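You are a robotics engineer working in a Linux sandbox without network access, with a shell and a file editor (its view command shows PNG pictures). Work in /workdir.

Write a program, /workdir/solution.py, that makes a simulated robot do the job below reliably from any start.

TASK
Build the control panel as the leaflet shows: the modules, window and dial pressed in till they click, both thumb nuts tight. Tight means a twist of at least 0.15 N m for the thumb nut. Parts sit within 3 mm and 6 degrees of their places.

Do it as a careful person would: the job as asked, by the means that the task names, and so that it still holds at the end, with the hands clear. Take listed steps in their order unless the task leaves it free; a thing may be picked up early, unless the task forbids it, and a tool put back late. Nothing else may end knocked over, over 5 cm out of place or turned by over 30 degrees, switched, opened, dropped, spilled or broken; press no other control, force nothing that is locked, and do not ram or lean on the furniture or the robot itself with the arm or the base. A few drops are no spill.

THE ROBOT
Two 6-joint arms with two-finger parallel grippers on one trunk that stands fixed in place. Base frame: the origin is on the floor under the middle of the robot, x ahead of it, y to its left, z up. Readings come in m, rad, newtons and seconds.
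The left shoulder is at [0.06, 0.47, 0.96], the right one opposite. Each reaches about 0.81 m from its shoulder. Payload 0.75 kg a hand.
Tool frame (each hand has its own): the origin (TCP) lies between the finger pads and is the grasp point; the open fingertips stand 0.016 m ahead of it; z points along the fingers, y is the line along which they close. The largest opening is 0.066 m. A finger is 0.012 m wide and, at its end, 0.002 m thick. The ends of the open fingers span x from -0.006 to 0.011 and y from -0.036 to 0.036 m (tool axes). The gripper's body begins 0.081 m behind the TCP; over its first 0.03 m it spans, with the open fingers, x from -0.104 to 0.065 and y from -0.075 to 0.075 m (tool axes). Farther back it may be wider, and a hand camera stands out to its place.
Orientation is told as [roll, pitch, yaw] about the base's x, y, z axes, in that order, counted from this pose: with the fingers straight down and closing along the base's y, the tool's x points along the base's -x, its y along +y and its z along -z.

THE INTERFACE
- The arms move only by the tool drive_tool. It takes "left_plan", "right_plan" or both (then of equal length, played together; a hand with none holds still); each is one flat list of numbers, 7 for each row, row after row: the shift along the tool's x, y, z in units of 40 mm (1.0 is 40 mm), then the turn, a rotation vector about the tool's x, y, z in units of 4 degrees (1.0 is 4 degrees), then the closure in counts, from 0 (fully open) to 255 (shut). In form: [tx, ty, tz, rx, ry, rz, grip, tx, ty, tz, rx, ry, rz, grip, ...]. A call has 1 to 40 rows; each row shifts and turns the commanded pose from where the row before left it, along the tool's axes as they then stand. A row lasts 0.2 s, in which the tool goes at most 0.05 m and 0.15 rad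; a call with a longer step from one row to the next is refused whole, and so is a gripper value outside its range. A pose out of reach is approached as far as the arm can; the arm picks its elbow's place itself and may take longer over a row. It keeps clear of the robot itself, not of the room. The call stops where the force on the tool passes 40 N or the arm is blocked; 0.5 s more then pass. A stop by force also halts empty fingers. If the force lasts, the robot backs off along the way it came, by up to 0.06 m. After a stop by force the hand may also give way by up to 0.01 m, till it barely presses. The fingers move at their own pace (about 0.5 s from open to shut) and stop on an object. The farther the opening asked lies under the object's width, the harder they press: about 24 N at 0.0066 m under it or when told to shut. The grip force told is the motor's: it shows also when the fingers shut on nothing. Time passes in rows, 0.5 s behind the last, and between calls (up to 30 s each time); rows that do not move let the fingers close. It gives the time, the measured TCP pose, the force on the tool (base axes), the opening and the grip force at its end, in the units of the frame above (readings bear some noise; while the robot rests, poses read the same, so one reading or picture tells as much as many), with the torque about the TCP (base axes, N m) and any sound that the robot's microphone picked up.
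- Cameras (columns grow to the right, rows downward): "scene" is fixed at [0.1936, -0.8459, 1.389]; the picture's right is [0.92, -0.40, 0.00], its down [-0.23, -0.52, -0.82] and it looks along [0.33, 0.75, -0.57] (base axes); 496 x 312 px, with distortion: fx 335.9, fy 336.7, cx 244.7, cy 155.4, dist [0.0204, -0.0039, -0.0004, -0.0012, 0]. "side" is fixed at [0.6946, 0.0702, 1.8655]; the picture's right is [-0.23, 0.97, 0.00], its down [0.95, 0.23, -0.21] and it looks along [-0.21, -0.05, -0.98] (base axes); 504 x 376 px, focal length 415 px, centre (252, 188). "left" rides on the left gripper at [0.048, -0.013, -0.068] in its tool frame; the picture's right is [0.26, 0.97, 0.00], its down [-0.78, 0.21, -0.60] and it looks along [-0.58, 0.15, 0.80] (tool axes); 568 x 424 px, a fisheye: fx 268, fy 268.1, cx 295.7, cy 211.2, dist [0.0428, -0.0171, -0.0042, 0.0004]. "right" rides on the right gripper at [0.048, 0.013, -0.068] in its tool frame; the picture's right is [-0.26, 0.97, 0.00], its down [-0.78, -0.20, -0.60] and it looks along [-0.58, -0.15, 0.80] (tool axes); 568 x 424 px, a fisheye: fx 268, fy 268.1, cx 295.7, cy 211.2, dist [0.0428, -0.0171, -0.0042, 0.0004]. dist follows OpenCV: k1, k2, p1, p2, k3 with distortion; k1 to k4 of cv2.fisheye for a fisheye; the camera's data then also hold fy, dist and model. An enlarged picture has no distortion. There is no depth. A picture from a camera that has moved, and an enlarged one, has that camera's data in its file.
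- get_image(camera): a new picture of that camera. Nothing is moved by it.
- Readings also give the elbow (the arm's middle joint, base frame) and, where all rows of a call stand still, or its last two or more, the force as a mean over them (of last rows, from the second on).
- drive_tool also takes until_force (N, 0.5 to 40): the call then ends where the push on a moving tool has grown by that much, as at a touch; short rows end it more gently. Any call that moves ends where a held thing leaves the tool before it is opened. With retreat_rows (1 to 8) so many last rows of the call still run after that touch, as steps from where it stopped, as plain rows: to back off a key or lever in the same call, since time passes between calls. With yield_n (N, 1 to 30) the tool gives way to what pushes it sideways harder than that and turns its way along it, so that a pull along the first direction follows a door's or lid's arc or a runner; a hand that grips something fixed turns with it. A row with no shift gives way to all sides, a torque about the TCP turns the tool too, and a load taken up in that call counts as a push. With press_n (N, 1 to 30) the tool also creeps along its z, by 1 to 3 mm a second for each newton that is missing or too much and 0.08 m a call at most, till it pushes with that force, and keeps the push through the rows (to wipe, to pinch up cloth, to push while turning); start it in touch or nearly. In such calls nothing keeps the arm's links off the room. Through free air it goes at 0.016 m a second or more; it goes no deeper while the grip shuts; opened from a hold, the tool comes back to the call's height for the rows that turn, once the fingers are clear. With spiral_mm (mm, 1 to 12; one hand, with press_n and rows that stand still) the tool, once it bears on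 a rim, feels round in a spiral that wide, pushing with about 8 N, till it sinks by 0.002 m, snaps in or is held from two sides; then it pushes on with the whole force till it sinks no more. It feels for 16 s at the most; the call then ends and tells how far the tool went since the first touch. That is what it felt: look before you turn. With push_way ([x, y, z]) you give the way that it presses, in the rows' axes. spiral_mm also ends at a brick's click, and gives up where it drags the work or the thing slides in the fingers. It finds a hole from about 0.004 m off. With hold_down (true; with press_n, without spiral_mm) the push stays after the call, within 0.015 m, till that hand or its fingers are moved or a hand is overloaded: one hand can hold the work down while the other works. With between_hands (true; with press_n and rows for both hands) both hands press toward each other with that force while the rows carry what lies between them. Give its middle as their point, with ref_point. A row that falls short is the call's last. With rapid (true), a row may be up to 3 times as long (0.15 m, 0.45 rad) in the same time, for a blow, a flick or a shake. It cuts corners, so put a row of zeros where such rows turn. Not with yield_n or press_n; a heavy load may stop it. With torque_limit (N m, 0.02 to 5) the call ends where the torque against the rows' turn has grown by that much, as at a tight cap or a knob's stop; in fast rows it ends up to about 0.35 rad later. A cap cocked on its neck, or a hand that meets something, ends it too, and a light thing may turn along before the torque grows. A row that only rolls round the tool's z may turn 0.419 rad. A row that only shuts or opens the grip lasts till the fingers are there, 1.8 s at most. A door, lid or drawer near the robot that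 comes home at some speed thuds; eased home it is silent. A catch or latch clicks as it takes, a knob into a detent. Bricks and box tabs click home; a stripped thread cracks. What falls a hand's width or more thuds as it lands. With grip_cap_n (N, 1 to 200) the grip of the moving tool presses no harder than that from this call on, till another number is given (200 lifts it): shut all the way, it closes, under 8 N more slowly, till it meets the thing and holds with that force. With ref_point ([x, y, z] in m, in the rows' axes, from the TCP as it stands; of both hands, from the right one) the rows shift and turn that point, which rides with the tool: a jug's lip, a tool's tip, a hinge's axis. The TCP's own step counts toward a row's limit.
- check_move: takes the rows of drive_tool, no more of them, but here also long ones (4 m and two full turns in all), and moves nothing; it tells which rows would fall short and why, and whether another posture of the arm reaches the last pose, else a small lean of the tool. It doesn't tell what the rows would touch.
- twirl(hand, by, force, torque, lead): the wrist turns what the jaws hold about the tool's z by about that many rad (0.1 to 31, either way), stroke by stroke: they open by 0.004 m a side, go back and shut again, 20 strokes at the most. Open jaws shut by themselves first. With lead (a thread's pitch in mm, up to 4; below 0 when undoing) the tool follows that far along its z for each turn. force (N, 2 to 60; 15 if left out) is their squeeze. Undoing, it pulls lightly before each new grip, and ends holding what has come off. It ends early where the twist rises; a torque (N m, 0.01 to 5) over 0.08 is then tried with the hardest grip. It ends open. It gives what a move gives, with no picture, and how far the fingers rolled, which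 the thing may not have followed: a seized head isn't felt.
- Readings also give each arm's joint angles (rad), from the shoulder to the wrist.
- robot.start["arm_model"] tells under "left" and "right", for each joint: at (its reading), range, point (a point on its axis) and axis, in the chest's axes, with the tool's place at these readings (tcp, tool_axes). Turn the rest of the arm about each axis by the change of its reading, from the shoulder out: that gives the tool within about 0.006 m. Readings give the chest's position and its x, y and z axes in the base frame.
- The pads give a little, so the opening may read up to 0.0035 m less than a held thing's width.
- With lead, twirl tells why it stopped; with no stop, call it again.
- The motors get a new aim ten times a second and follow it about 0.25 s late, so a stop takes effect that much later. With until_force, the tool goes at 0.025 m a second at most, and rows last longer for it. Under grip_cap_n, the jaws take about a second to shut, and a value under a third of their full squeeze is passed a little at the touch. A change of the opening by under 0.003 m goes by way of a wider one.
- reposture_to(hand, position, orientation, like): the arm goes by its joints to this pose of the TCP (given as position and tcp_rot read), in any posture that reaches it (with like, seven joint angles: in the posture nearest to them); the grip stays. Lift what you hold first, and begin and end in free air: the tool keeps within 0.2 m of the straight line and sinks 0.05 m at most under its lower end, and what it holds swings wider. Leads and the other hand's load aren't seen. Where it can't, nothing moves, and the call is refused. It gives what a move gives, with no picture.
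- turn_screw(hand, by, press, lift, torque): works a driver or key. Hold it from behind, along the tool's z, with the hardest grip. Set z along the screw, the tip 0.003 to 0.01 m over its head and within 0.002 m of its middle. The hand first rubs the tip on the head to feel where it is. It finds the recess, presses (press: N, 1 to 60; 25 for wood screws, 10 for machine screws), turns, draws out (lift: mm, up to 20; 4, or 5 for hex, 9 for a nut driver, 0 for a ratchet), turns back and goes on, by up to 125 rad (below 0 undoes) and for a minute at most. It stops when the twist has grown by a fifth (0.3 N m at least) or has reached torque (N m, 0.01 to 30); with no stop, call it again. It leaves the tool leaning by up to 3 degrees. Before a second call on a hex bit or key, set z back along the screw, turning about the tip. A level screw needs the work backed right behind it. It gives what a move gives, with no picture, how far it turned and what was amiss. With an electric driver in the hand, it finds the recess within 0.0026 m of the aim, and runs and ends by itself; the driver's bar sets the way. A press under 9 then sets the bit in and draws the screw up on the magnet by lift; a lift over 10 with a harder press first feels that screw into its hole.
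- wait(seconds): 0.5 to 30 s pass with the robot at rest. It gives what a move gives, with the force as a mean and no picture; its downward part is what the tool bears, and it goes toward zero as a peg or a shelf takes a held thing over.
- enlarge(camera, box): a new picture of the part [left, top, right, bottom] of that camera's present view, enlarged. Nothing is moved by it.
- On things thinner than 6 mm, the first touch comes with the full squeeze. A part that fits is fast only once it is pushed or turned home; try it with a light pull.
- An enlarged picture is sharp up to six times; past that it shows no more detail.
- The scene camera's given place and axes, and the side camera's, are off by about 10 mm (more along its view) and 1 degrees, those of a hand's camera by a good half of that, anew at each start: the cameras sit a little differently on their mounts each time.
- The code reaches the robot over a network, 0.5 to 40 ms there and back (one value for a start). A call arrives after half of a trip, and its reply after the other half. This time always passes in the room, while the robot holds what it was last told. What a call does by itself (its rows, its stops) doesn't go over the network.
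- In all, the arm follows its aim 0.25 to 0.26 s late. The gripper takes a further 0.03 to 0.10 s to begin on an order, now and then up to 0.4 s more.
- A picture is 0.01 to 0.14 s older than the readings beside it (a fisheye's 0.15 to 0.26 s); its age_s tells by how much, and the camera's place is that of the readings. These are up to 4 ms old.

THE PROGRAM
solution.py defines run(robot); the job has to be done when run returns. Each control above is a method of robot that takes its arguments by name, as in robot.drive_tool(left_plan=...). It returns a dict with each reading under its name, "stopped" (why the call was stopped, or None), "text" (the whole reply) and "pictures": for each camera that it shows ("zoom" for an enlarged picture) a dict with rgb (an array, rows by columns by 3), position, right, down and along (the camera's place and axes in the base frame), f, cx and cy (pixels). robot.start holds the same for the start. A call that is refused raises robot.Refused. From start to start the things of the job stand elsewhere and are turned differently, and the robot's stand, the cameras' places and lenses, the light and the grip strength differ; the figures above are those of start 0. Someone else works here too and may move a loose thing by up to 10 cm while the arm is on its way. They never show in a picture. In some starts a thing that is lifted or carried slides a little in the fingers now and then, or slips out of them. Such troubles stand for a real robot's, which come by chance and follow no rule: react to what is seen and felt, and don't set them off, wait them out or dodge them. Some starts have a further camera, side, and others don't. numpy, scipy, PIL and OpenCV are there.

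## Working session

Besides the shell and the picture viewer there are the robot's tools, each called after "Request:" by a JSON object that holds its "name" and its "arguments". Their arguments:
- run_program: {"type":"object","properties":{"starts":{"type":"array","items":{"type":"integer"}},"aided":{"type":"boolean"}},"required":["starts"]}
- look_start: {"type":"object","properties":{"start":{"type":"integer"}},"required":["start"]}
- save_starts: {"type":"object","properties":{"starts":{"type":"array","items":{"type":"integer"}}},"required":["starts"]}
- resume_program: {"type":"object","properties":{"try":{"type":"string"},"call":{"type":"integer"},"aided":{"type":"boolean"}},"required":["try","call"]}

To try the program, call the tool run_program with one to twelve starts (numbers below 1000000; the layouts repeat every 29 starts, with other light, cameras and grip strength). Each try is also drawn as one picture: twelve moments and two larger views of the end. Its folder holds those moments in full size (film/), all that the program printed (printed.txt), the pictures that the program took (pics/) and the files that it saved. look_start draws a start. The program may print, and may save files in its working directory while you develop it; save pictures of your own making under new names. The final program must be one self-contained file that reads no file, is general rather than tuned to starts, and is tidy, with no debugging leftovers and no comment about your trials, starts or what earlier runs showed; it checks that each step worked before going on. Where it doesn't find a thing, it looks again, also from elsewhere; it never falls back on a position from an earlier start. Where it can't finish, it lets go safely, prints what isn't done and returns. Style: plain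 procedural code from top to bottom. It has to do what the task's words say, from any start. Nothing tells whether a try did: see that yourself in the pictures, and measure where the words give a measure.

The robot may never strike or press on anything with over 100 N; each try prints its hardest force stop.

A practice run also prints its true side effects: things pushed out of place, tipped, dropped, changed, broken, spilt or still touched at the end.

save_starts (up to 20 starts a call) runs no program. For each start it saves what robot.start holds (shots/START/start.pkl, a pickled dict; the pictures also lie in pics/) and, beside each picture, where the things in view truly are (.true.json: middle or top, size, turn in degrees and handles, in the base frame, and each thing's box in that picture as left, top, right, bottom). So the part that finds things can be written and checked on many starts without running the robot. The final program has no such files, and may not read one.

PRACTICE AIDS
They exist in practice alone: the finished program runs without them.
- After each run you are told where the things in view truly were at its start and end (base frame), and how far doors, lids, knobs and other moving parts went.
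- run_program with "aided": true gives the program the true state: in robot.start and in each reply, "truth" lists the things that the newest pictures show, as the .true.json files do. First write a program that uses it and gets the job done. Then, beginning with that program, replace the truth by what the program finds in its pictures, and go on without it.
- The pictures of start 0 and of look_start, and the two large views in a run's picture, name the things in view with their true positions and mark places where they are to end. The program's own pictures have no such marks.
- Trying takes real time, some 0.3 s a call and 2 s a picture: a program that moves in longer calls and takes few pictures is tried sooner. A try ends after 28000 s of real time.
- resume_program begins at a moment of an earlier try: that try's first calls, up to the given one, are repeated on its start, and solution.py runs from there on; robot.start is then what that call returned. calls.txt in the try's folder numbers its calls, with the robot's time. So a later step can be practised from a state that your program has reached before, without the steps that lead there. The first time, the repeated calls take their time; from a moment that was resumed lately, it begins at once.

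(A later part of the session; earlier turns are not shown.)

```bash
cd /workdir && cat src/00_head.py src/10_shapes.py src/20_parts.py
```

```text
"""Builds the control panel of the leaflet with two arms and their hand cameras."""
import cv2
import numpy as np
from scipy import ndimage
from scipy.optimize import least_squares
from scipy.spatial.transform import Rotation

MM = 0.001
DEG = np.pi / 180
X, Y, Z = np.eye(3)


# ---------------------------------------------------------------- poses

def unit(v):
    return v / (np.linalg.norm(v, axis=-1, keepdims=True) + 1e-12)


def turn(vector):
    return cv2.Rodrigues(np.asarray(vector, float))[0]


def turn_vector(rotation):
    return Rotation.from_matrix(rotation).as_rotvec()


def frame(rotation=None, place=(0, 0, 0)):
    pose = np.eye(4)
    if rotation is not None:
        pose[:3, :3] = rotation
    pose[:3, 3] = place
    return pose


def inverse(pose):
    return frame(pose[:3, :3].T, -pose[:3, :3].T @ pose[:3, 3])


def carry(pose, points):
    return points @ pose[:3, :3].T + pose[:3, 3]


def nudged(pose, step):
    """The pose shifted by step[:3] and turned about its origin by step[3:], in the outer axes."""
    return frame(turn(step[3:]) @ pose[:3, :3], pose[:3, 3] + step[:3])


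def shifted(pose, shift):
    return frame(pose[:3, :3], pose[:3, 3] + shift)


def difference(pose, other):
    """The step that nudges other onto pose."""
    return np.r_[pose[:3, 3] - other[:3, 3], turn_vector(pose[:3, :3] @ other[:3, :3].T)]


def yaw_of(pose):
    return np.arctan2(pose[1, 0], pose[0, 0])


def spread(shift, angle):
    """Covariance of a step, from standard deviations in mm and degrees."""
    return np.diag(np.r_[np.ones(3) * shift * MM, np.ones(3) * angle * DEG] ** 2)


# ---------------------------------------------------------------- shapes

def prism(x, y, width, depth, foot, top, bevel=0.0, holes=(), shade=0, weight=(1.0, 1.0)):
    """An upright box, or a cylinder if depth is None, in mm; foot == top makes it a printed mark.

    holes are (x, y, width, depth) and go right through. shade is 1 if the top face is brighter
    than what borders on it, -1 if darker. weight tells how well the top and the other edges show.
    """
    def section(x, y, width, depth):
        return np.array([x, y, width / 2, (width if depth is None else depth) / 2]) * MM, depth is None

    return {"section": section(x, y, width, depth), "foot": foot * MM, "top": top * MM, "bevel": bevel * MM,
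            "holes": [section(*hole) for hole in holes], "shade": shade, "weight": weight}


def rim(section, pitch):
    """Points round a section, and the outward normals there."""
    (x, y, a, b), is_round = section
    if is_round:
        angle = np.linspace(0, 2 * np.pi, 4 * max(3, round(np.pi * a / 2 / pitch)), endpoint=False)
        normals = np.c_[np.cos(angle), np.sin(angle), 0 * angle]
        return [x, y, 0] + a * normals, normals
    points, normals = [], []
    for normal, along, out, half in ((X, Y, a, b), (Y, -X, b, a), (-X, -Y, a, b), (-Y, X, b, a)):
        count = max(1, int(2 * half / pitch + 0.3))
        offsets = ((np.arange(count) + 0.5) / count * 2 - 1) * max(half - 0.6 * MM, 0)
        points.append([x, y, 0] + out * normal + offsets[:, None] * along)
        normals.append(np.tile(normal, (count, 1)))
    return np.vstack(points), np.vstack(normals)


def shape(pitch, *prisms):
    """Samples the edges of the prisms every pitch mm.

    A row of edges holds: point, tangent, the normals of the two faces, bevel, shade, weight.
    A cylinder's flanks are its axis with the radius as bevel and no faces.
    """
    pitch *= MM
    rows = []

    def add(points, tangent, first, second, bevel, shade, weight):
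        columns = [np.broadcast_to(v, points.shape) for v in (points, tangent, first, second, [bevel, shade, weight])]
        if weight:
            rows.append(np.hstack(columns))

    for body in prisms:
        foot, top, (top_weight, side_weight) = body["foot"], body["top"], body["weight"]
        for section, sign in [(body["section"], 1)] + [(hole, -1) for hole in body["holes"]]:
            bevel = body["bevel"]
            points, normals = rim(section, pitch)
            normals = sign * normals
            points = points - bevel * normals
            add(points + (top - bevel) * Z, np.cross(Z, normals), normals, Z, bevel, body["shade"], top_weight)
            if top == foot:
                continue
            add(points + (foot + bevel) * Z, np.cross(Z, normals), normals, -Z, bevel, 0, side_weight)
            count = int((top - foot - 2 * bevel) / pitch + 0.3)
            if sign < 0 or count < 2:
                continue
            (x, y, a, b), is_round = section
            line = [x, y, foot + bevel] + ((np.arange(count) + 0.5) / count * (top - foot - 2 * bevel))[:, None] * Z
            for i in (-1, 1):
                if is_round:
                    add(line, i * Z, 0, 0, a, 0, side_weight)
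                else:
                    for j in (-1, 1):
                        add(line + [i * (a - bevel), j * (b - bevel), 0], Z, i * X, j * Y, bevel, 0, side_weight)
    solids = [body for body in prisms if body["top"] > body["foot"]]
    skin = np.vstack([rim(body["section"], 3 * pitch)[0] + height * Z
                      for body in solids for height in (body["foot"], body["top"])])
    low, high = skin.min(0), skin.max(0)
    corners = np.array([[x, y, z] for x in (low[0], high[0]) for y in (low[1], high[1]) for z in (low[2], high[2])])
    return {"edges": np.vstack(rows), "solids": solids, "skin": skin, "corners": corners, "size": high - low,
            "middle": high[2] / 2 * Z, "radius": np.linalg.norm(skin - high[2] / 2 * Z, axis=1).max()}


def crossing(section, starts, ways):
    """Where the rays starts + t * ways enter and leave a section."""
    (x, y, a, b), is_round = section
    p, d = starts[:, :2] - [x, y], ways[:, :2] + 1e-12
    if is_round:
        dd = (d * d).sum(1)
        middle = -(p * d).sum(1) / dd
        half = np.sqrt(np.maximum(middle ** 2 - ((p * p).sum(1) - a * a) / dd, 0))
        return middle - half, middle + half
    middle, half = -p / d, [a, b] / np.abs(d)
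    return np.maximum(*(middle - half).T), np.minimum(*(middle + half).T)


def first_hit(model, starts, ways):
    """How far each ray goes till it meets the model, not counting the surface that it starts on."""
    rise = ways[:, 2] + 1e-12
    result = np.full(len(starts), np.inf)
    for body in model["solids"]:
        low, high = (body["foot"] - starts[:, 2]) / rise, (body["top"] - starts[:, 2]) / rise
        enter, leave = crossing(body["section"], starts, ways)
        enter = np.maximum(np.maximum(enter, np.minimum(low, high)), 0.3 * MM + 1.5 * body["bevel"])
        leave = np.minimum(leave, np.maximum(low, high)) - 0.05 * MM
        hit = np.flatnonzero(leave > enter)
        for hole in body["holes"]:
            first, last = crossing(hole, starts[hit], ways[hit])
            enter[hit] = np.where(first < enter[hit] + 0.05 * MM, np.maximum(last, enter[hit]), enter[hit])
            hit = hit[leave[hit] > enter[hit]]
        result[hit] = np.minimum(result[hit], enter[hit])
    return result


def hidden(model, points, eye):
    """Which points the model hides from the eye, all in the model's frame."""
    return np.isfinite(first_hit(model, points, unit(eye - points)))


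def top_heights(model, pose, spots):
    """The height of the model's top over each spot, or minus infinity beside it."""
    starts = carry(inverse(pose), np.c_[spots, np.full(len(spots), 2.0)])
    return 2.0 - first_hit(model, starts, np.broadcast_to(-pose[2, :3], starts.shape))


def edge_points(edges, eye):
    """Where the edges show from the eye, allowing for their bevels, and which of them face it."""
    points, tangents, first, second = edges[:, 0:3], edges[:, 3:6], edges[:, 6:9], edges[:, 9:12]
    sight = unit(eye - points)
    a, b = (first * sight).sum(1), (second * sight).sum(1)
    across = unit(np.cross(tangents, sight))
    across[(across * (first + second)).sum(1) < 0] *= -1
    crease = (a > 0) & (b > 0)
    across[crease] = unit(first + second)[crease]
    flank = ~first.any(1)
    facing = flank | ((np.maximum(a, b) > 0.08) & ~(crease & (np.minimum(a, b) < 0.02)))
    return points + edges[:, 12:13] * across, facing & (np.abs((tangents * sight).sum(1)) < 0.985)


# ---------------------------------------------------------------- the kit
# A part's x runs along the panel to the right, its y to the back, its z up from its foot.

BUTTON_SPOTS = [(-24, -25), (4, -25), (32, -25), (60, -25), (94, -25), (100, 22)]
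POST_SPOTS = [(-138, 0), (138, 0)]


def socket(x, y, width, depth, top):
    outer = (width + 5.7, None) if depth is None else (width + 5.35, depth + 5.35)
    inner = (width + 0.8, None if depth is None else depth + 0.8)
    return prism(x, y, *outer, 2, top, holes=[(x, y, *inner)], shade=1, weight=(1, 0.3))


def digit(x):
    return prism(x, 0.3, 12.4, 16.5, 17.95, 17.95, holes=[(x, 4.3, 9.6, 5.8), (x, -3.3, 9.6, 6.5)], shade=1,
                 weight=(0.5, 0))


STATION = shape(
    3,
    prism(0, 22, 897, 500, -9, 0, weight=(0.3, 0)),
    *[prism(x, y, 23, None, 0, 6, holes=[(x, y, 15, None)]) for x in (-310, -260, -210) for y in (-27.7, 27.7)],
    *[prism(x, -137, 8, 80, 0, 9) for x in (-98, 81)], *[prism(247.5, y, 112, 8, 0, 9) for y in (-132, 57.5)])
HOUSING = shape(
    2,
    prism(0, 0, 306, 102, 0, 19.5, holes=[(0, 0, 300, 96)]), prism(0, 0, 300, 96, 0, 3, weight=(0.3, 0)),
    *[prism(x, 0, 3, 92, 3, 8, shade=1, weight=(0.5, 0)) for x in (-80, 0, 80)],
    *[prism(x, y, width, None, foot, top, bevel) for x, y in POST_SPOTS
      for width, foot, top, bevel in ((18, 3, 8, 0), (12, 8, 30, 1.2), (5.7, 30, 45, 1))])
BOARD = shape(
    2,
    prism(0, 0, 296, 92, 0, 2, holes=[(x, y, 13, None) for x, y in POST_SPOTS], weight=(1, 0)),
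    *[socket(x, y, 14, None, 11.9) for x, y in BUTTON_SPOTS],
    socket(-54, -29, 14, None, 5.9), socket(124, -28, 18, 12, 6.7), socket(32, 20, 80, 30, 6.7),
    socket(-85, 0, 28, 28, 6.7), socket(-122, 27, 20, 15, 6.7), socket(-122, -27, 20, 15, 6.7),
    prism(-35, 18, 26, 24, 2, 19, 0.6), prism(128, 34, 8, None, 2, 12, 0.6), prism(-58, 37, 8, None, 2, 12, 0.6))
FASCIA = shape(
    2,
    prism(0, 0, 306, 102, 10, 13, weight=(1, 0),
          holes=[(-85, 0, 41.3, None), (32, 20, 71.4, 23.5), *[(x, y, 6.6, None) for x, y in POST_SPOTS],
                 *[(x, y, 15.3, None) for x, y in BUTTON_SPOTS]]),
    prism(0, 0, 306, 102, 0, 10, holes=[(0, 0, 300, 96)], weight=(0, 0.3)))
SELECTOR = shape(1, prism(0, 0, 28, 28, 0, 12, 0.6), prism(0, 0, 6, None, 12, 35.2),
                 prism(0, 0, 4.4, None, 35.2, 36, weight=(0.5, 0)))
DISPLAY = shape(1.5, prism(0, 0, 80, 30, 0, 18, 0.6), prism(0, -10, 70.6, 2.1, 17.95, 17.95, shade=1),
                digit(-19.4), digit(0.4), digit(17.4))
BUZZER = shape(0.7, prism(0, 0, 14, None, 0, 14), prism(0, 0, 12, None, 14, 15, weight=(0.3, 0)),
               prism(0, 0, 3.1, None, 14.97, 14.97, shade=1, weight=(2, 0)))
PLUG = shape(1, prism(0, 0, 18, 12, 0, 17, 0.6))
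RELAY = shape(1, prism(0, 0, 20, 15, 0, 16, 0.6))
BUTTON = shape(0.8, prism(0, 0, 14, None, 0, 28.5), prism(0, 0, 11, None, 28.5, 30, weight=(0.5, 0)))
RING = shape(1, prism(0, 0, 37, None, 0, 1.5, holes=[(0, 0, 8.3, None)], weight=(0, 0)),
             prism(0, 0, 40, None, 1.5, 8.5, holes=[(0, 0, 6.8, None)]),
             prism(0, 0, 37, None, 8.5, 10, holes=[(0, 0, 8.3, None)], weight=(0.5, 0)))
NUT = shape(0.8, prism(0, 0, 16, None, 0, 3, holes=[(0, 0, 6.6, None)], weight=(0, 0)),
            prism(0, 0, 22.4, None, 3, 14, 0.6, holes=[(0, 0, 6.6, None)]))
DIAL = shape(1.5, prism(0, 0, 46, None, 0, 18.7, 1), prism(0, 14, 2, 13, 18.65, 18.65, shade=-1, weight=(2, 0)))
WINDOW = shape(1.5, prism(0, 0, 70.6, 22.6, 0, 4.5, weight=(0, 0.3)),
               prism(0, 0, 78, 32, 4.5, 12, 0.4, holes=[(0, 0, 68, 23)], weight=(1, 0.5)))
LEAFLET = shape(20, prism(0, 150, 440, 300, -4, 0))
LEAFLET_STAND = frame(turn(60 * DEG * X), np.array([-30, 116, 0]) * MM)


def kind(model, folds, colour, pinches=(), ups=(Z,), reversible=False):
    """A kind of thing. It looks the same in so many turns about its z, or in all if folds is 0.

    colour bounds its redness, blueness and lightness, as logarithms against the mat's.
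    A pinch is a place to grip it: middle, closing axis (None where it is round), width, drawback.
    ups are the axes that may point upward while it lies about. A reversible thing has no top or bottom.
    """
    alike = [turn(Z * yaw) @ flip for yaw in np.linspace(0, 2 * np.pi, folds or 24, endpoint=False)
             for flip in [np.eye(3), turn(np.pi * X)][:1 + reversible]]
    return {"model": model, "folds": folds, "colour": np.reshape(colour, (3, 2)), "pinches": pinches, "ups": ups,
            "reversible": reversible, "alike": np.array([frame(rotation) for rotation in alike])}


def box_pinches(width, depth, height):
    return [((0, 0, height), X, width, 0), ((0, 0, height), Y, depth, 0)]


PALE_GREY = (-0.04, 0.04, 0.035, 0.12, -1.0, 1.2)
BUTTON_PINCHES = [((0, 0, 20), None, 14, 0)]
KINDS = {
    "station": kind(STATION, 1, (-0.2, 0.2, -0.2, 0.2, -1.0, 1.0)),
    "housing": kind(HOUSING, 2, (-0.12, 0.04, 0.04, 0.2, -2.5, 0.0),
                    [((x, y, 38.5), None, 6, 0) for x, y in POST_SPOTS]),
    "circuit board": kind(BOARD, 1, (-2.0, -0.15, -1.0, -0.06, -2.0, 0.5),
                          [((x, -25, 7.5), None, 19.7, abs(x) / 60) for x in (-24, 4, 32)]),
    "fascia": kind(FASCIA, 1, (0.0, 0.06, -0.03, 0.05, -0.2, 1.2),
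                   [((x, y, 10), Y, width, drawback + x / 40)
                    for x in (13, 30) for y, width, drawback in ((41.4, 19.3, 0), (-21.4, 59.3, 1))]),
    "selector switch": kind(SELECTOR, 4, (0.225, 0.6, -0.7, -0.05, -1.8, 0.4),
                            box_pinches(28, 28, 7.5) + [((0, 0, 20), None, 6, 1)], (Z, X)),
    "display": kind(DISPLAY, 1, (-0.25, 0.04, 0.04, 0.25, -3.5, 0.1),
                    [((x, 0, 11), Y, 30, abs(x) / 25) for x in (-20, 0, 20)], (Z, Y)),
    "buzzer": kind(BUZZER, 0, (-0.14, 0.07, -0.01, 0.15, -3.5, -0.1), [((0, 0, 9), None, 14, 0)], (Z, X)),
    "coding plug": kind(PLUG, 2, (0.35, 0.85, -2.0, -0.17, -1.8, 0.7), box_pinches(18, 12, 9.5), (Z, X, Y), True),
    "relay": kind(RELAY, 2, (-2.0, -0.04, 0.22, 1.2, -2.0, 0.7), box_pinches(20, 15, 9), (Z, X, Y), True),
    "grey button": kind(BUTTON, 0, PALE_GREY, BUTTON_PINCHES, (Z, X)),
    "green button": kind(BUTTON, 0, (-2.0, -0.3, -1.2, -0.18, -1.5, 0.8), BUTTON_PINCHES, (Z, X)),
    "red button": kind(BUTTON, 0, (0.35, 2.0, -0.28, 0.15, -2.5, 0.5), BUTTON_PINCHES, (Z, X)),
    "light ring": kind(RING, 0, (-0.16, -0.04, 0.05, 0.16, -0.7, 1.2), [((0, 0, 5.5), None, 40, 0)], (Z,), True),
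    "thumb nut": kind(NUT, 0, (0.0, 0.14, -0.05, 0.11, -1.5, 1.2), [((0, 0, 7), None, 22.4, 0)], (Z, X)),
    "dial": kind(DIAL, 0, PALE_GREY, [((0, 0, 9), None, 46, 0)]),
    "window": kind(WINDOW, 2, (-0.25, 0.06, -0.08, 0.2, -3.5, -0.6),
                   [((x, 0, 8.5), Y, 32, abs(x) / 25) for x in (-20, 0, 20)]),
}

# The leaflet's steps: the part, and its seat in the housing's frame in mm.
STEPS = [
    ("circuit board", (0, 0, 8)),
    ("selector switch", (-85, 0, 10)), ("display", (32, 20, 10)),
    ("buzzer", (-54, -29, 10)), ("coding plug", (124, -28, 10)), ("relay", (-122, 27, 10)), ("relay", (-122, -27, 10)),
    *[(colour + " button", (x, y, 10)) for colour, (x, y) in zip(["grey"] * 4 + ["green", "red"], BUTTON_SPOTS)],
    ("light ring", (-85, 0, 22)),
    ("fascia", (0, 0, 20)),
    *[("thumb nut", (x, y, 33)) for x, y in POST_SPOTS],
    ("dial", (-85, 0, 34)), ("window", (32, 20, 28.5)),
]
```

```bash
cd /workdir && cat src/30_vision.py src/40_arms.py
```

```text
# ---------------------------------------------------------------- fitting shapes to pictures

def project(view, points):
    """Pixels of points that are given in the camera's frame."""
    return points[..., :2] / np.maximum(points[..., 2:], 1e-3) * view["f"] + view["centre"]


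def on_level(view, pixels, height):
    """Where the rays through the pixels meet the level at that height."""
    rays = np.c_[(pixels - view["centre"]) / view["f"], np.ones(len(pixels))] @ view["pose"][:3, :3].T
    eye = view["pose"][:3, 3]
    return eye + rays * ((height - eye[2]) / np.minimum(rays[:, 2:], -1e-3))


def sample(image, pixels):
    pixels = pixels.astype(np.float32)
    return cv2.remap(image, pixels[..., 0], pixels[..., 1], cv2.INTER_LINEAR, borderMode=cv2.BORDER_REPLICATE)


def in_sight(view, pixels):
    """Which pixels lie in the picture and not on the hand's own fingers."""
    height, width = view["free"].shape
    column, row = np.round(pixels).astype(int).T
    inside = (column > 2) & (column < width - 3) & (row > 2) & (row < height - 3)
    return inside & view["free"][np.clip(row, 0, height - 1), np.clip(column, 0, width - 1)]


def outline(view, model, pose, others=(), limit=600, clip=True):
    """The model's visible edge points, their normals in the picture, their shades and weights."""
    to_camera = inverse(view["pose"]) @ pose
    eye = inverse(to_camera)[:3, 3]
    edges = model["edges"]
    points, keep = edge_points(edges, eye)
    seen = carry(to_camera, points)
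    keep &= seen[:, 2] > 0.02
    if clip:
        keep &= in_sight(view, project(view, seen))
    index = np.flatnonzero(keep)
    if len(index) > limit:
        index = index[np.linspace(0, len(index) - 1, limit).astype(int)]
    index = index[~hidden(model, points[index], eye)]
    for other_model, other_pose in others:
        over = inverse(other_pose) @ pose
        index = index[~hidden(other_model, carry(over, points[index]), carry(over, eye))]
    edges, seen = edges[index], seen[index]
    pixels = project(view, seen)
    along = unit(project(view, seen + 1e-4 * edges[:, 3:6] @ to_camera[:3, :3].T) - pixels)
    outward = project(view, seen + 1e-4 * edges[:, 6:9] @ to_camera[:3, :3].T) - pixels
    normals = along[:, ::-1] * [1, -1]
    normals[(normals * outward).sum(1) < 0] *= -1
    return {"index": index, "points": points[index], "pixels": pixels, "normals": normals,
            "shade": edges[:, 13], "weight": edges[:, 14]}


def edge_candidates(view, line, reach):
    """The edges in the picture along each normal: their offsets in pixels and strengths from 0 to 1."""
    steps = np.arange(-reach - 2, reach + 3)
    normals = line["normals"]
    spots = line["pixels"][:, None] + steps[:, None] * normals[:, None]
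    aside = 1.6 * normals[:, None, ::-1] * [1, -1]
    profile = sum(sample(view["smooth"], spots + k * aside) for k in (-1, 0, 1)) / 3
    slope = (profile[:, 2:] - profile[:, :-2]) / 2
    size = np.sqrt((slope ** 2).mean(2))
    size[slope.sum(2) * line["shade"][:, None] > 0] *= 0.1
    before, here, after = size[:, :-2], size[:, 1:-1], size[:, 2:]
    floor = view["noise"] + 0.012 * profile[:, 2:-2].mean(2)
    peak = (here > before) & (here >= after) & (here > floor)
    offsets = steps[2:-2] + np.clip(0.5 * (after - before) / (2 * here - before - after + 1e-6), -0.5, 0.5)
    strength = np.where(peak, (here - floor) / (here + 1.5 * floor), 0)
    best = np.argsort(-strength, axis=1)[:, :6]
    return np.take_along_axis(offsets, best, 1), np.take_along_axis(strength, best, 1)


def edge_motion(view, line, pose):
    """How far the pose has moved the outline along its normals, and the derivative by a step."""
    arms = line["points"] @ pose[:3, :3].T
    seen = carry(inverse(view["pose"]), arms + pose[:3, 3])
    normals = line["normals"]
    moved = ((project(view, seen) - line["pixels"]) * normals).sum(1)
    slope = np.c_[normals, -(normals * seen[:, :2]).sum(1) / seen[:, 2]] * (view["f"] / seen[:, 2:])
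    slope = slope @ view["pose"][:3, :3].T
    return moved, np.c_[slope, np.cross(arms, slope)]


def fit(view, model, pose, doubt, others=(), reach=12):
    """Draws the model onto the edges of the picture, held to the given pose as its doubt says.

    Gives the pose, the information that the picture adds, and the share of the outline that lies on an edge.
    """
    stiffness, prior = np.linalg.inv(doubt), pose
    for reach, widths in ((reach, np.geomspace(reach / 2, 1.6, 8)), (5, (2.0, 1.5, 1.2, 1.0, 1.0))):
        line = outline(view, model, pose, others)
        if len(line["points"]) < 16:
            return {"pose": pose, "information": np.zeros((6, 6)), "share": 0.0}
        offsets, strength = edge_candidates(view, line, int(reach))
        for width in widths:
            moved, slope = edge_motion(view, line, pose)
            misses = offsets - moved[:, None]
            votes = strength * np.exp(-0.5 * (misses / width) ** 2)
            total = votes.sum(1)
            weights = line["weight"] / (total + 0.15) * min(1.0, 60 / len(total)) / (0.6 * width) ** 2
            information = slope.T @ (slope * (weights * total)[:, None])
            pull = slope.T @ (weights * (votes * misses).sum(1)) + stiffness @ difference(prior, pose)
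            pose = nudged(pose, np.linalg.solve(information + stiffness, pull))
    found = (np.minimum(3 * strength, 1) * np.exp(-0.5 * (misses / 1.5) ** 2)).max(1)
    return {"pose": pose, "information": information, "share": np.average(found, weights=line["weight"])}


def directions(image, noise):
    """The direction of the edge at each pixel as a doubled angle, weighted by its clearness."""
    dx, dy = (cv2.Sobel(image, cv2.CV_32F, *order, scale=1 / 8) for order in ((1, 0), (0, 1)))
    xx, yy, xy, light = (v @ np.full(3, 1 / 3, np.float32) for v in (dx * dx, dy * dy, dx * dy, image))
    doubled = np.dstack([xx - yy, 2 * xy]) / (xx + yy + (noise + 0.03 * light) ** 2)[..., None]
    return cv2.GaussianBlur(doubled, (0, 0), 0.7)


def direction_map(view, shrink):
    if shrink not in view["maps"]:
        image = cv2.resize(view["smooth"], None, fx=1 / shrink, fy=1 / shrink, interpolation=cv2.INTER_AREA)
        free = cv2.resize(view["free"].astype(np.float32), image.shape[1::-1], interpolation=cv2.INTER_AREA)
        view["maps"][shrink] = directions(image, view["noise"]) * free[..., None]
    return view["maps"][shrink]


def slide(view, model, pose, radius, shrink, others=()):
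    """Slides the model's outline up to radius pixels over the picture; gives the best score and pose."""
    line = outline(view, model, pose, others, limit=260)
    if len(line["index"]) < 12:
        return -1.0, pose
    span = int(np.ceil(radius / shrink))
    padded = np.pad(direction_map(view, shrink), ((span + 1,) * 2, (span + 1,) * 2, (0, 0)))
    nx, ny = line["normals"].T
    wanted = (np.c_[nx * nx - ny * ny, 2 * nx * ny] * line["weight"][:, None]).astype(np.float32)
    column, row = (np.round((line["pixels"] + 0.5) / shrink - 0.5).astype(int) + 1).T
    windows = np.lib.stride_tricks.sliding_window_view(padded, (2 * span + 1,) * 2, axis=(0, 1))
    scores = np.tensordot(wanted, windows[row, column], 2) / line["weight"].sum()
    steps = np.arange(-span, span + 1)
    scores -= 0.04 * (steps[:, None] ** 2 + steps ** 2) / span ** 2
    i, j = np.unravel_index(np.argmax(scores), scores.shape)
    middle = line["pixels"].mean(0) - view["centre"]
    rays = unit(np.array([[*middle, view["f"]], [*(middle + shrink * steps[[j, i]]), view["f"]]]))
    depth = carry(inverse(view["pose"]) @ pose, line["points"]).mean(0)
    return float(scores[i, j]), shifted(pose, view["pose"][:3, :3] @ (rays[1] - rays[0]) * np.linalg.norm(depth))


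def seek(view, model, pose, shift, angle, others=()):
    """Fits a large model that may be shift mm from the pose in any direction, and turned by angle degrees."""
    sight = pose[:3, 3] - view["pose"][:3, 3]
    radius = shift * MM * view["f"] / np.linalg.norm(sight)
    guesses = [nudged(pose, np.r_[depth * MM * unit(sight), yaw * DEG * Z])
               for depth in np.linspace(-0.7, 0.7, 2 * (shift // 8) + 1) * shift * (shift >= 8)
               for yaw in np.linspace(-angle, angle, 2 * int(angle / 1.5) + 1)]
    slid = sorted((slide(view, model, guess, radius, 3, others) for guess in guesses), key=lambda s: -s[0])
    return max((fit(view, model, guess, spread(shift, max(angle, 2)), others) for _, guess in slid[:3]),
               key=lambda found: found["share"])


def make_view(picture, pose):
    """Prepares an enlarged picture, taken by a camera at pose, for fitting."""
    image = picture["rgb"].astype(np.float32)
    smooth = cv2.GaussianBlur(image, (0, 0), 0.8)
    noise = 1.5 * float(np.median(np.abs(smooth[::4, 2:] - smooth[::4, :-2])))
    return {"smooth": smooth, "noise": max(noise, 0.3), "f": picture["f"], "pose": pose, "maps": {},
            "centre": np.array([picture["cx"], picture["cy"]]) - 0.5, "free": np.ones(image.shape[:2], bool)}


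# ---------------------------------------------------------------- the arms

JOINTS = [0, 1, 3, 4, 5, 6]
TOOL_DOWN = np.diag([-1.0, 1.0, -1.0])
TOOL_LENGTH = 0.2
ARM_LENGTH = 0.606
FULL_GAP = 0.066
STIFFNESS = np.array([70, 220, 200, 50, 60, 20])
# How far a joint's command leads the joint after it has turned backward, and forward.
LAG = np.array([[-4, -22, -9, -4, -6, -6], [4, 4, 11, 4, 4, 6]]) * 1e-3


def chain(arm, angles):
    """The tool's pose at these joint angles, and its derivative by them."""
    pose, axes, points = np.eye(4), [], []
    for axis, point, angle in zip(arm["axes"], arm["points"], angles - arm["at"]):
        axes.append(pose[:3, :3] @ axis)
        points.append(carry(pose, point))
        rotation = turn(axis * angle)
        pose = pose @ frame(rotation, point - rotation @ point)
    pose = pose @ arm["tool"]
    return pose, np.hstack([np.cross(axes, pose[:3, 3] - points), axes]).T


def solve(arm, pose, angles):
    """The joint angles near the given ones that bring the tool to the pose."""
    for _ in range(8):
        reached, slope = chain(arm, angles)
        step = np.linalg.solve(slope.T @ slope + 1e-6 * np.eye(6), slope.T @ difference(pose, reached))
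        angles = angles + step / max(1, np.abs(step).max() / 0.4)
        if np.abs(step).max() < 2e-3:
            break
    return angles


def take_readings(arm, reply):
    name = arm["name"]
    rotation = Rotation.from_euler("xyz", reply[name + "_tcp_rot"]).as_matrix() @ TOOL_DOWN
    arm["read"] = frame(rotation, reply[name + "_position"])
    arm["angles"] = solve(arm, arm["read"], np.array(reply[name + "_joint angles"])[JOINTS])
    arm["gap"] = reply[name + "_finger_gap"]
    arm["clicks"] += "click" in reply["text"]


def make_arm(robot, name):
    model = robot.start["arm_model"][name]
    chest = frame(np.transpose(robot.start["chest axes"]), robot.start["chest position"])
    arm = {"robot": robot, "name": name, "grip": 0, "clicks": 0, "lag": np.zeros(6), "errors": np.zeros(12), "white": np.full(3, 4.8),
           "at": np.array(model["at"])[JOINTS], "points": carry(chest, np.array(model["point"])[JOINTS]),
           "axes": unit(np.array(model["axis"])[JOINTS] @ chest[:3, :3].T),
           "tool": chest @ frame(turn(turn_vector(np.transpose(model["tool_axes"]))), model["tcp"])}
    arm["shoulder"] = arm["points"][1]
    take_readings(arm, robot.start)
    arm["lens"] = robot.start["pictures"][name]
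    arm["mount"] = inverse(arm["read"]) @ picture_pose(arm["lens"])
    return arm


def tool_pose(arm):
    """Where the tool truly is, allowing for the joints' zero errors."""
    return chain(arm, arm["angles"] + arm["errors"][:6])[0]


def drive(arm, aims, rest=0, **options):
    """Commands the joint angles in aims one row each, then rests for so many rows."""
    last, plan = chain(arm, arm["angles"] + arm["lag"])[0], []
    for angles in aims:
        pose = chain(arm, angles)[0]
        step = inverse(last) @ pose
        shift, vector = step[:3, 3], turn_vector(step[:3, :3])
        count = int(max(np.linalg.norm(shift) / 0.049, np.linalg.norm(vector) / 0.148)) + 1
        for k in range(count):
            plan += [*(turn(-vector * k / count) @ shift / count / 0.04), *(vector / count / (4 * DEG)), arm["grip"]]
        last = pose
    plan += [0, 0, 0, 0, 0, 0, arm["grip"]] * rest
    aim = aims[-1] if len(aims) else arm["angles"] + arm["lag"]
    for first in range(0, len(plan), 280):
        rows = [float(number) for number in plan[first:first + 280]]
        reply = arm["robot"].drive_tool(**{arm["name"] + "_plan": rows}, **options)
        if reply["stopped"]:
            break
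    take_readings(arm, reply)
    arm["lag"] = np.zeros(6) if reply["stopped"] or options else aim - arm["angles"]
    return reply


def lean_and_twist(arm, pose):
    """The tool's lean from the upright, and its roll from having the camera toward the shoulder."""
    axis = np.cross(-Z, pose[:3, 2])
    lean = unit(axis) * np.arctan2(np.linalg.norm(axis), -pose[2, 2])
    side = turn(-lean) @ pose[:3, 0]
    inward = arm["shoulder"] - carry(pose, -TOOL_LENGTH * Z)
    return lean, np.arctan2(inward[0] * side[1] - inward[1] * side[0], inward[:2] @ side[:2])


def posed(arm, place, lean, twist):
    leaning = turn(lean)
    inward = arm["shoulder"] - place - TOOL_LENGTH * leaning[:, 2]
    return frame(leaning @ turn(Z * (np.arctan2(-inward[1], -inward[0]) + twist)) @ TOOL_DOWN, place)


def between(arm, start, end, pace=1.0):
    """The poses of a straight move, one for each row, that doesn't wind up the wrist or overstretch the arm."""
    ends = [np.hstack([pose[:3, 3], *lean_and_twist(arm, pose)]) for pose in (start, end)]
    change = ends[1] - ends[0]
    angle = max(np.linalg.norm(change[3:]), np.linalg.norm(difference(end, start)[3:]))
    count = int(max(np.linalg.norm(change[:3]) / 0.04, angle / 0.13) / pace) + 1
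    for state in np.linspace(*ends, count + 1)[1:]:
        pose = posed(arm, state[:3], state[3:6], state[6])
        wrist = carry(pose, -TOOL_LENGTH * Z) - arm["shoulder"]
        yield shifted(pose, unit(wrist) * min(0, ARM_LENGTH - 0.007 - np.linalg.norm(wrist)))


def move(arm, *poses, pace=1.0, rest=0):
    """Takes the tool along straight lines through the poses, each joint's command leading it by its lag."""
    angles, lag, aims = arm["angles"] + arm["errors"][:6], arm["lag"], []
    for start, end in zip((tool_pose(arm), *poses), poses):
        for pose in between(arm, start, end, pace):
            before, angles = angles, solve(arm, pose, angles)
            lag = np.clip(lag + 2 * (angles - before), *LAG)
            aims.append(angles - arm["errors"][:6] + lag)
    reply = drive(arm, aims, rest)
    if reply["stopped"]:
        raise RuntimeError(reply["stopped"])


def push(arm, targets, lag, rest=0):
    """Leads the tool through (pose, force) pairs, using the joints' softness to press with each force."""
    angles, aims = arm["angles"] + arm["errors"][:6], []
    for pose, force in targets:
        angles = solve(arm, pose, angles)
        aims.append(angles - arm["errors"][:6] + lag + force @ chain(arm, angles)[1][:3] / STIFFNESS)
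    return drive(arm, aims, rest)


def set_gap(arm, gap):
    """Sets the opening that the next rows ask for."""
    arm["grip"] = float(np.clip(255 * (1 - gap / FULL_GAP), 0, 255))
```

```bash
cd /workdir && cat src/45_planning.py src/50_looking.py
```

```text
# ---------------------------------------------------------------- room to move

CELL = 1.5 * MM
MAP_CORNER = np.array([0.1, -0.9])
MAP_SPOTS = MAP_CORNER + CELL * np.moveaxis(np.mgrid[:600, :1200], 0, -1)
PAD = np.array([3, 0, 12.5]) * MM
# Corners of a finger in the tool's frame, y counted from its pad: at its tip, then farther back.
FINGER = np.array([[-1.06, 0, 14.85], [9.0, 0, 14.85], [8.8, 2.1, 14.85], [-1.06, 2.1, 14.85],
                   [-13.5, 3.4, -20], [16, 3.4, -20], [15.7, 17.6, -20], [-13.5, 17.6, -20]]) * MM
KNUCKLE = np.array([[-13.5, 3.4, -20], [16, 3.4, -20], [19, 14, -26], [19, 45, -26], [27, 45, -42],
                    [27, 12, -42], [-26, 7, -55], [22, 7, -55], [-20, 45, -55]]) * MM
PALM = np.array([(x, y, z) for x, z in ((-104, -81), (-110, -111), (-40, -81), (65, -81), (75, -111))
                 for y in (-75, -45, -15, 15, 45, 75)] + [(60, -15, -62), (60, 15, -62)]) * MM


def on_finger(points, side, gap):
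    return (points + gap / 2 * Y) * [1, side, 1]


def hand_points(gap):
    """Points on the outside of the hand, in the tool's frame."""
    rings = np.array([FINGER[:4] + part * (FINGER[4:] - FINGER[:4]) for part in (0, 0.1, 0.22, 0.4, 0.65, 1, 1.5)])
    finger = np.vstack([*rings, *(rings + np.roll(rings, 1, axis=1)) / 2])
    return np.vstack([on_finger(finger, -1, gap), on_finger(finger, 1, gap), PALM])


def cells(points):
    index = np.round((points[..., :2] - MAP_CORNER) / CELL).astype(int).clip(0, np.array(MAP_SPOTS.shape[:2]) - 1)
    return index[..., 0], index[..., 1]


def stamp(heights, model, pose):
    """Raises a map of heights by a model."""
    rows, columns = cells(carry(pose, model["corners"]))
    box = np.s_[rows.min():rows.max() + 1, columns.min():columns.max() + 1]
    tops = top_heights(model, pose, MAP_SPOTS[box].reshape(-1, 2))
    heights[box] = np.maximum(heights[box], tops.reshape(heights[box].shape))


def height_map(bench, without=()):
    """The heights of the bench and of all that is known to lie on it, apart from the given things."""
    heights = bench["fixtures"].copy()
    for thing in bench["things"]:
        if thing["pose"] is not None and not any(thing is other for other in without):
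            stamp(heights, thing["model"], thing["pose"])
    return heights


def widened(heights, margin):
    size = 2 * round(margin * MM / CELL) + 1
    return cv2.dilate(heights, cv2.getStructuringElement(cv2.MORPH_ELLIPSE, (size, size)))


def danger_zones(heights):
    """Maps to keep above, each with the cost of a millimetre below it."""
    return [(heights, 2.0), (widened(heights, 3), 0.35), (widened(heights, 7.5), 0.08)]


def crowding(zones, tool, gap):
    """The cost of the hand's nearness to other things."""
    points = carry(tool, hand_points(gap))
    points[-len(PALM):, 2] -= 5 * MM
    index = cells(points)
    return sum(cost * np.clip((heights[index] - points[:, 2]).max() / MM, 0, 6 + 10 * cost) for heights, cost in zones)


# ---------------------------------------------------------------- planning grips and stopovers

STOPOVER_COST = 2.5
HOPELESS = 1e3


def strain(arm, tools, shifts=np.zeros(3)):
    """The cost of holding the tool at each of these poses, moved by the shifts."""
    side, along = tools[..., :3, 0], tools[..., :3, 2]
    wrist = tools[..., :3, 3] - TOOL_LENGTH * along - arm["shoulder"] + shifts
    span = np.hypot(wrist[..., 0], wrist[..., 1])
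    length = np.hypot(span, wrist[..., 2])
    slope = np.arctan2(wrist[..., 2], span) - np.arccos(np.minimum(length / ARM_LENGTH, 1))
    forearm = wrist * (np.cos(slope) / span)[..., None]
    forearm[..., 2] = np.sin(slope)
    bend = np.arccos((forearm * along).sum(-1).clip(-1, 1)) / DEG
    roll = np.abs(np.arctan2((forearm * tools[..., :3, 1]).sum(-1), -(forearm * side).sum(-1))) / DEG
    lean = np.arccos((-along[..., 2]).clip(-1, 1)) / DEG
    excess = (length - 0.574) / 0.012, (0.26 - span) / 0.03, (35 - bend) / 10, (bend - 105) / 7, (roll - 135) / 10
    return (lean / 25) ** 2 + (roll / 220) ** 2 + sum(np.maximum(e, 0) ** 4 for e in excess)


def grips_of(thing):
    """All ways to grip a thing: the tool's poses in its frame, and the widths and drawbacks."""
    tools, details = [], []
    for middle, axis, width, drawback in thing["pinches"]:
        yaws = np.arange(0, 360, 15) if axis is None else 90 * axis[0] + np.array([0, 180])
        for yaw in yaws:
            for pitch in np.arange(-180, 180, 10 if axis is None else 5):
                rotation = turn(Z * yaw * DEG) @ turn(Y * pitch * DEG) @ TOOL_DOWN
                tools.append(frame(rotation, np.array(middle) * MM - rotation @ PAD))
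                details.append((width * MM, drawback))
    return np.array(tools), *np.transpose(details)


def stopovers(bench, thing, heights):
    """Where the thing could be put down: for each of some poses, the shifts that give room, and their costs."""
    model, station = thing["model"], bench["station"]
    large = model["radius"] > 0.1
    x, y = np.mgrid[-0.4:0.41:0.03, -0.2:0.09:0.03].reshape(2, -1)
    spots = np.vstack([carry(station, np.c_[x, y, 0 * x]), thing["origin"][:3, 3]])
    floor = bench["fixtures"] if large else ground(station, MAP_SPOTS)
    free = (heights < floor + MM) & (heights < station[2, 3] + 0.012) & (large | (floor > station[2, 3] - MM))
    room = cv2.distanceTransform(free.astype(np.uint8), cv2.DIST_L2, 3) * CELL
    upright = thing["origin"][2, 2] > 0.7
    result = []
    for up in [Z] if upright else [Z, X, -X, Y, -Y][:5 if thing["folds"] == 1 else 4 if thing["folds"] else 2]:
        for yaw in np.arange(0, 1 if up[2] and not thing["folds"] else 360, 15) * DEG + yaw_of(thing["origin"]):
            pose = resting(model, turn(Z * yaw) @ upward(up), np.zeros(2), 0)
            low, high = model["corners"][[0, -1]]
            body = np.stack(np.meshgrid(*map(np.linspace, low, high, (model["size"] / 0.009).astype(int) + 2)), -1)
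            index = cells(spots[:, None] + carry(pose, body.reshape(-1, 3)))
            margins = room[index].min(1)
            shifts = np.c_[spots[:, :2], floor[index].max(1)]
            costs = ((0.008 if large else 0.016) / (margins + 1e-4)) ** 2
            costs += 3 * (floor[index] < station[2, 3] - MM).mean(1) + 2 * (model["size"] @ np.abs(up) > 0.04)
            if (costs < 4).any():
                result.append((pose, shifts[costs < 4], costs[costs < 4]))
    return result


def opening(width, play):
    return min(width + 2 * play * MM, FULL_GAP)


def seating_costs(arm, thing, goals, grips, widths, zones):
    """For each grip the cost of bringing the thing to the handiest of the goals, and which one that is."""
    tools = goals[:, None] @ grips
    costs = 1.5 * strain(arm, tools)
    if thing["name"] == "thumb nut":
        costs += 300 * (1 + tools[..., 2, 2])
    for i, j in np.argwhere(costs < 15):
        costs[i, j] += crowding(zones, shifted(tools[i, j], 2.5 * MM * Z), opening(widths[j], 2))
    return np.where(costs < 15, costs, HOPELESS).min(0), costs.argmin(0)


def plan_route(bench, thing, goals):
    """The cheapest way to get the thing to a goal, by way of stopovers where one grip can't do it.

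    Gives the first grip, and the stopovers with what it costs to go on from each.
    """
    arms, heights = bench["arms"], height_map(bench, [thing])
    zones = danger_zones(heights)
    grips, widths, drawbacks = grips_of(thing)
    some_goals = goals if len(goals) < 24 else goals[:1]
    onward = np.array([seating_costs(arm, thing, some_goals, grips, widths, zones)[0] for arm in arms]) + drawbacks
    stops = []
    for pose, shifts, costs in stopovers(bench, thing, heights):
        tools = pose @ grips
        usable = np.flatnonzero((tools[:, 2, :3] @ PALM.T).min(1) + tools[:, 2, 3] > 3 * MM)
        holding = np.array([strain(arm, tools[usable], shifts[:, None]) for arm in arms])
        stops.append({"pose": pose, "shifts": shifts, "costs": costs, "usable": usable, "holding": holding})
    for _ in range(4):
        for stop in stops:
            usable, holding = stop["usable"], stop["holding"]
            stop["onward"] = (holding + onward[:, None, usable]).min((0, 2)) + stop["costs"] + STOPOVER_COST
            through = (holding + stop["onward"][:, None]).min(1) + drawbacks[usable]
            onward[:, usable] = np.minimum(onward[:, usable], through)
    return best_grip(bench, thing, onward, zones), stops


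def best_grip(bench, thing, onward, zones):
    """The cheapest grip on the thing as it lies. Where need be the hand is canted, and the thing gives way."""
    grips, widths, _ = grips_of(thing)
    cants = np.arange(-30, 31, 7.5)
    canting = np.array([frame(turn(X * cant * DEG), PAD - turn(X * cant * DEG) @ PAD) for cant in cants])
    tools = thing["pose"] @ grips[:, None] @ canting
    costs = np.array([strain(arm, tools) for arm in bench["arms"]]) + onward[..., None] + np.abs(cants) / 5
    best = {"cost": HOPELESS}
    for k, i, j in np.transpose(np.unravel_index(np.argsort(costs, axis=None)[:1500], costs.shape)):
        if costs[k, i, j] > best["cost"]:
            break
        failures = sum(np.exp(-np.sum((tools[i, j, :3, :3] - tried) ** 2) / 0.3) for tried in thing["failed"])
        for play, drawback in ((8, 0), (4.5, 0.5)):
            gap = opening(widths[i], play)
            for rise in (0, 2):
                tool = shifted(tools[i, j], rise * MM * Z)
                cost = costs[k, i, j] + 2 * failures + drawback + rise / 3 + crowding(zones, tool, gap)
                if cost < best["cost"]:
                    best = {"cost": cost, "arm": bench["arms"][k], "reach": inverse(thing["pose"]) @ tool,
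                            "grip": grips[i], "width": widths[i], "gap": gap}
    return best


def best_stopover(bench, hold, stops):
    """The cheapest stopover for the thing in the hand: its cost and the thing's pose there."""
    thing, options = hold["thing"], []
    for stop in stops:
        poses = stop["pose"] @ thing["alike"][::1 + thing["reversible"]]
        costs = strain(hold["arm"], poses @ hold["grip"], stop["shifts"][:, None]) + stop["onward"][:, None]
        options += [(costs[i, j], shifted(poses[j], stop["shifts"][i])) for i, j in enumerate(costs.argmin(1))]
    zones, gap = danger_zones(height_map(bench, [thing])), opening(hold["width"], 5)
    options = [(cost + crowding(zones, pose @ hold["grip"], gap), pose)
               for cost, pose in sorted(options, key=lambda o: o[0])[:300]]
    return min(options, key=lambda o: o[0], default=(HOPELESS, thing["origin"]))


# ---------------------------------------------------------------- looking with the hands

REACH = 0.585


def finger_shape(gap):
    """The fingers' outline as the hand's own camera sees it."""
    rows = []
    for side in (-1, 1):
        corner = on_finger(FINGER, side, gap)
        for i, j, outward, face, count in ((0, 4, -X, -side * Y, 24), (0, 1, Z, -side * Y, 10), (2, 6, side * Y, X, 24)):
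            for point in np.linspace(corner[i], corner[j], 2 * count + 1)[1::2]:
                rows.append([*point, *unit(corner[j] - corner[i]), *outward, *face, 0, -1, 1])
    return {"edges": np.array(rows), "solids": []}


def picture_pose(picture):
    axes = np.transpose([picture["right"], picture["down"], picture["along"]])
    return frame(turn(turn_vector(axes)), picture["position"])


def camera_mount(arm, errors):
    return nudged(arm["mount"], errors[6:])


def look(arm, points, margin=0.0):
    """An enlarged picture of the points, and of margin metres round them, ready for fitting."""
    lens = arm["lens"]
    mount = camera_mount(arm, arm["errors"])
    seen = carry(inverse(tool_pose(arm) @ mount), np.atleast_2d(points))
    angle = np.arctan2(np.linalg.norm(seen[:, :2], axis=1), seen[:, 2])[:, None].clip(0, 1.2)
    radius = lens["f"] * angle * np.polyval([*lens["dist"][::-1], 1], angle ** 2)
    pixels = [lens["cx"], lens["cy"]] + radius * unit(seen[:, :2])
    border = lens["f"] * np.arctan(margin / np.linalg.norm(seen, axis=1, keepdims=True))
    height, width = lens["rgb"].shape[:2]
    low = np.clip((pixels - border).min(0), [50, 0], [width - 110, height - 80])
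    high = np.clip((pixels + border).max(0), low + 80, [width - 30, height])
    picture = arm["robot"].enlarge(camera=arm["name"], box=[float(v) for v in (*low, *high)])["pictures"]["zoom"]
    aim = arm["angles"] + arm["lag"]
    arm["angles"] = solve(arm, picture_pose(picture) @ inverse(arm["mount"]), arm["angles"])
    arm["lag"] = aim - arm["angles"]
    view = dict(make_view(picture, tool_pose(arm) @ mount), target=np.atleast_2d(points).mean(0), white=arm["white"])
    covered = np.zeros(view["free"].shape, np.uint8)
    for side in (-1, 1):
        for piece in (FINGER, KNUCKLE):
            corners = project(view, carry(inverse(mount), on_finger(piece, side, arm["gap"])))
            cv2.fillConvexPoly(covered, cv2.convexHull(corners.clip(-2e4, 2e4).astype(np.int32)), 1)
    view["free"] = cv2.distanceTransform(1 - covered, cv2.DIST_L2, 3) > 2 + 0.006 * view["f"]
    return view


def stretch(arm, poses):
    """How far the wrist lies from the shoulder."""
    return np.linalg.norm(poses[..., :3, 3] - TOOL_LENGTH * poses[..., :3, 2] - arm["shoulder"], axis=-1)


def viewpoint(arm, target, distance, twist=0.0, lean=-12.0, roll=0.0, slant=20.0):
    """A pose in reach from which the camera sees the target, slant degrees off the fingers' direction.

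    The tool leans outward by lean degrees, or by more where the target is too far for that.
    """
    eye = camera_mount(arm, arm["errors"])[:3, 3]
    spot = eye + distance * (np.cos(slant * DEG) * Z - np.sin(slant * DEG) * unit(eye * [1, 1, 0]))
    outward = unit((target - arm["shoulder"]) * [1, 1, 0])
    for lean in np.arange(lean, 60, 2):
        leaning = (lean * np.cross(-Z, outward) + roll * outward) * DEG
        pose = posed(arm, target, leaning, twist * DEG)
        pose = shifted(pose, target - carry(pose, spot))
        if stretch(arm, pose) < REACH - 0.015:
            break
    return pose


def park(arm):
    """Takes the arm up and aside, clear of the other one."""
    pose = tool_pose(arm)
    wrist = carry(pose, -TOOL_LENGTH * Z) - arm["shoulder"]
    raised = unit(wrist * [1, 1, 0]) * min(np.linalg.norm(wrist[:2]), 0.53) + max(wrist[2], 0.13) * Z
    home = posed(arm, arm["shoulder"] + [0.33, 0, 0.02], np.zeros(3), 0.0)
    if np.linalg.norm(difference(home, pose)[:3]) > 0.04:
        move(arm, shifted(pose, raised - wrist), home)


# ---------------------------------------------------------------- calibration

BENCH_GUESS = 0.75
# Views of the board: distance, twist, lean, roll, slant.
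CALIBRATION_VIEWS = [(0.24, 0, -10, 0, 20), (0.22, 35, 5, 8, 20), (0.20, 80, -5, 18, 22), (0.21, 135, 22, 0, 18),
                     (0.18, 45, 22, -14, 12), (0.21, -25, -12, -16, 22), (0.20, -85, 12, 0, 20)]


def green_patch(view):
    """Poses at which the largest green patch of the picture could be the board."""
    red, green, blue = np.log(view["smooth"] + 6).transpose(2, 0, 1)
    lit = green > np.median(green)
    patch = (green - red > np.median((green - red)[lit]) + 0.2) & (green - blue > np.median((green - blue)[lit]) + 0.1)
    labels, count = ndimage.label(ndimage.binary_closing(ndimage.binary_opening(patch), iterations=4))
    if not count:
        return []
    pixels = np.argwhere(labels == 1 + np.argmax(np.bincount(labels.ravel())[1:]))[:, ::-1]
    middle, sides, angle = cv2.minAreaRect(on_level(view, pixels, BENCH_GUESS + 0.01)[:, :2].astype(np.float32))
    yaw = angle * DEG + (np.pi / 2 if sides[1] > sides[0] else 0)
    eye = view["pose"][:3, 3]
    return [frame(turn(Z * (yaw + half)), eye + scale * ([*middle, BENCH_GUESS + 0.01] - eye))
            for scale in (1, 0.296 / max(*sides, 0.15)) for half in (0, np.pi)]


def calibrate(arms, sightings, board):
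    """The joints' zero errors, the cameras' mounting errors and the board's pose that explain the sightings."""
    scale = np.r_[np.tile(np.r_[np.array([2, 1, 1, 3, 3, 3]) * DEG, [6 * MM] * 3, [0.7 * DEG] * 3], len(arms)),
                  [50 * MM] * 3, 2 * DEG, 2 * DEG, 20 * DEG]
    level = frame(turn(Z * yaw_of(board)), board[:3, 3])

    def misfits(x):
        x = x * scale
        result = []
        for k, angles, seen, weights in sightings:
            errors = x[12 * k:12 * k + 12]
            camera = camera_mount(arms[k], errors)
            if angles is not None:
                camera = inverse(nudged(level, x[-6:])) @ chain(arms[k], angles + errors[:6])[0] @ camera
            misfit = weights @ difference(camera @ seen, np.eye(4))
            result.append(misfit / (1 + misfit @ misfit / 25) ** 0.25)
        return np.r_[np.concatenate(result), x / scale]

    start = np.r_[np.concatenate([arm["errors"] for arm in arms]), difference(board, level)]
    x = least_squares(misfits, start / scale, max_nfev=8).x * scale
    for k, arm in enumerate(arms):
        arm["errors"] = x[12 * k:12 * k + 12]
    return nudged(level, x[-6:])


def sighting(view, found, noise):
    """A fitted pose in the camera's frame, and weights for its misfit in the thing's own axes."""
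    axes = np.kron(np.eye(2), found["pose"][:3, :3])
    doubt = np.linalg.inv(axes.T @ found["information"] @ axes + np.eye(6)) + noise
    return inverse(view["pose"]) @ found["pose"], np.linalg.cholesky(np.linalg.inv(doubt)).T


def find_board(arm):
    for aside in (0.0, 0.2, -0.2):
        target = np.array([0.45, aside, BENCH_GUESS])
        move(arm, viewpoint(arm, target, 0.34, twist=np.sign(arm["shoulder"][1]) * 45), rest=2)
        guesses = green_patch(look(arm, target, 0.4))
        if guesses:
            view = look(arm, carry(guesses[0], BOARD["corners"]), 0.03)
            found = max((seek(view, BOARD, guess, 25, 4) for guess in guesses), key=lambda f: f["share"])
            if found["share"] > 0.55:
                return found["pose"]
    raise RuntimeError("the circuit board isn't found")


def calibrate_arms(arms):
    """Each hand looks at the board and at its own fingers from several sides. Gives the board's pose."""
    sightings = []
    for k, arm in enumerate(arms):
        park(arms[1 - k])
        side = np.sign(arm["shoulder"][1])
        expected = find_board(arm)
        board = board if k else expected
        good = 0
        for n, (distance, twist, lean, roll, slant) in enumerate(CALIBRATION_VIEWS):
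            arm["grip"] = 90 * (n % 2)
            target = expected[:3, 3] + side * 0.05 * Y
            move(arm, viewpoint(arm, target, distance, side * twist, lean, side * roll, slant), rest=2)
            view = look(arm, [target, carry(tool_pose(arm), np.array([-0.06, 0, 0.12]))], 0.12)
            own = dict(view, pose=camera_mount(arm, arm["errors"]), free=np.ones_like(view["free"]), maps={})
            fingers = seek(own, finger_shape(arm["gap"]), np.eye(4), 14 if good < 2 else 3, 0)
            if fingers["share"] > 0.7:
                sightings.append((k, None, *sighting(own, fingers, spread(0.15, 0.1))))
            found = seek(view, BOARD, expected, *((20, 3) if good < 3 else (8, 0)))
            if found["share"] > 0.55:
                sightings.append((k, arm["angles"], *sighting(view, found, spread(0.5, 0.13))))
                expected = board = calibrate(arms, sightings, board)
                good += 1
        if good < 4:
            raise RuntimeError(f"the {arm['name']} hand doesn't see the circuit board well enough")
    return board
```

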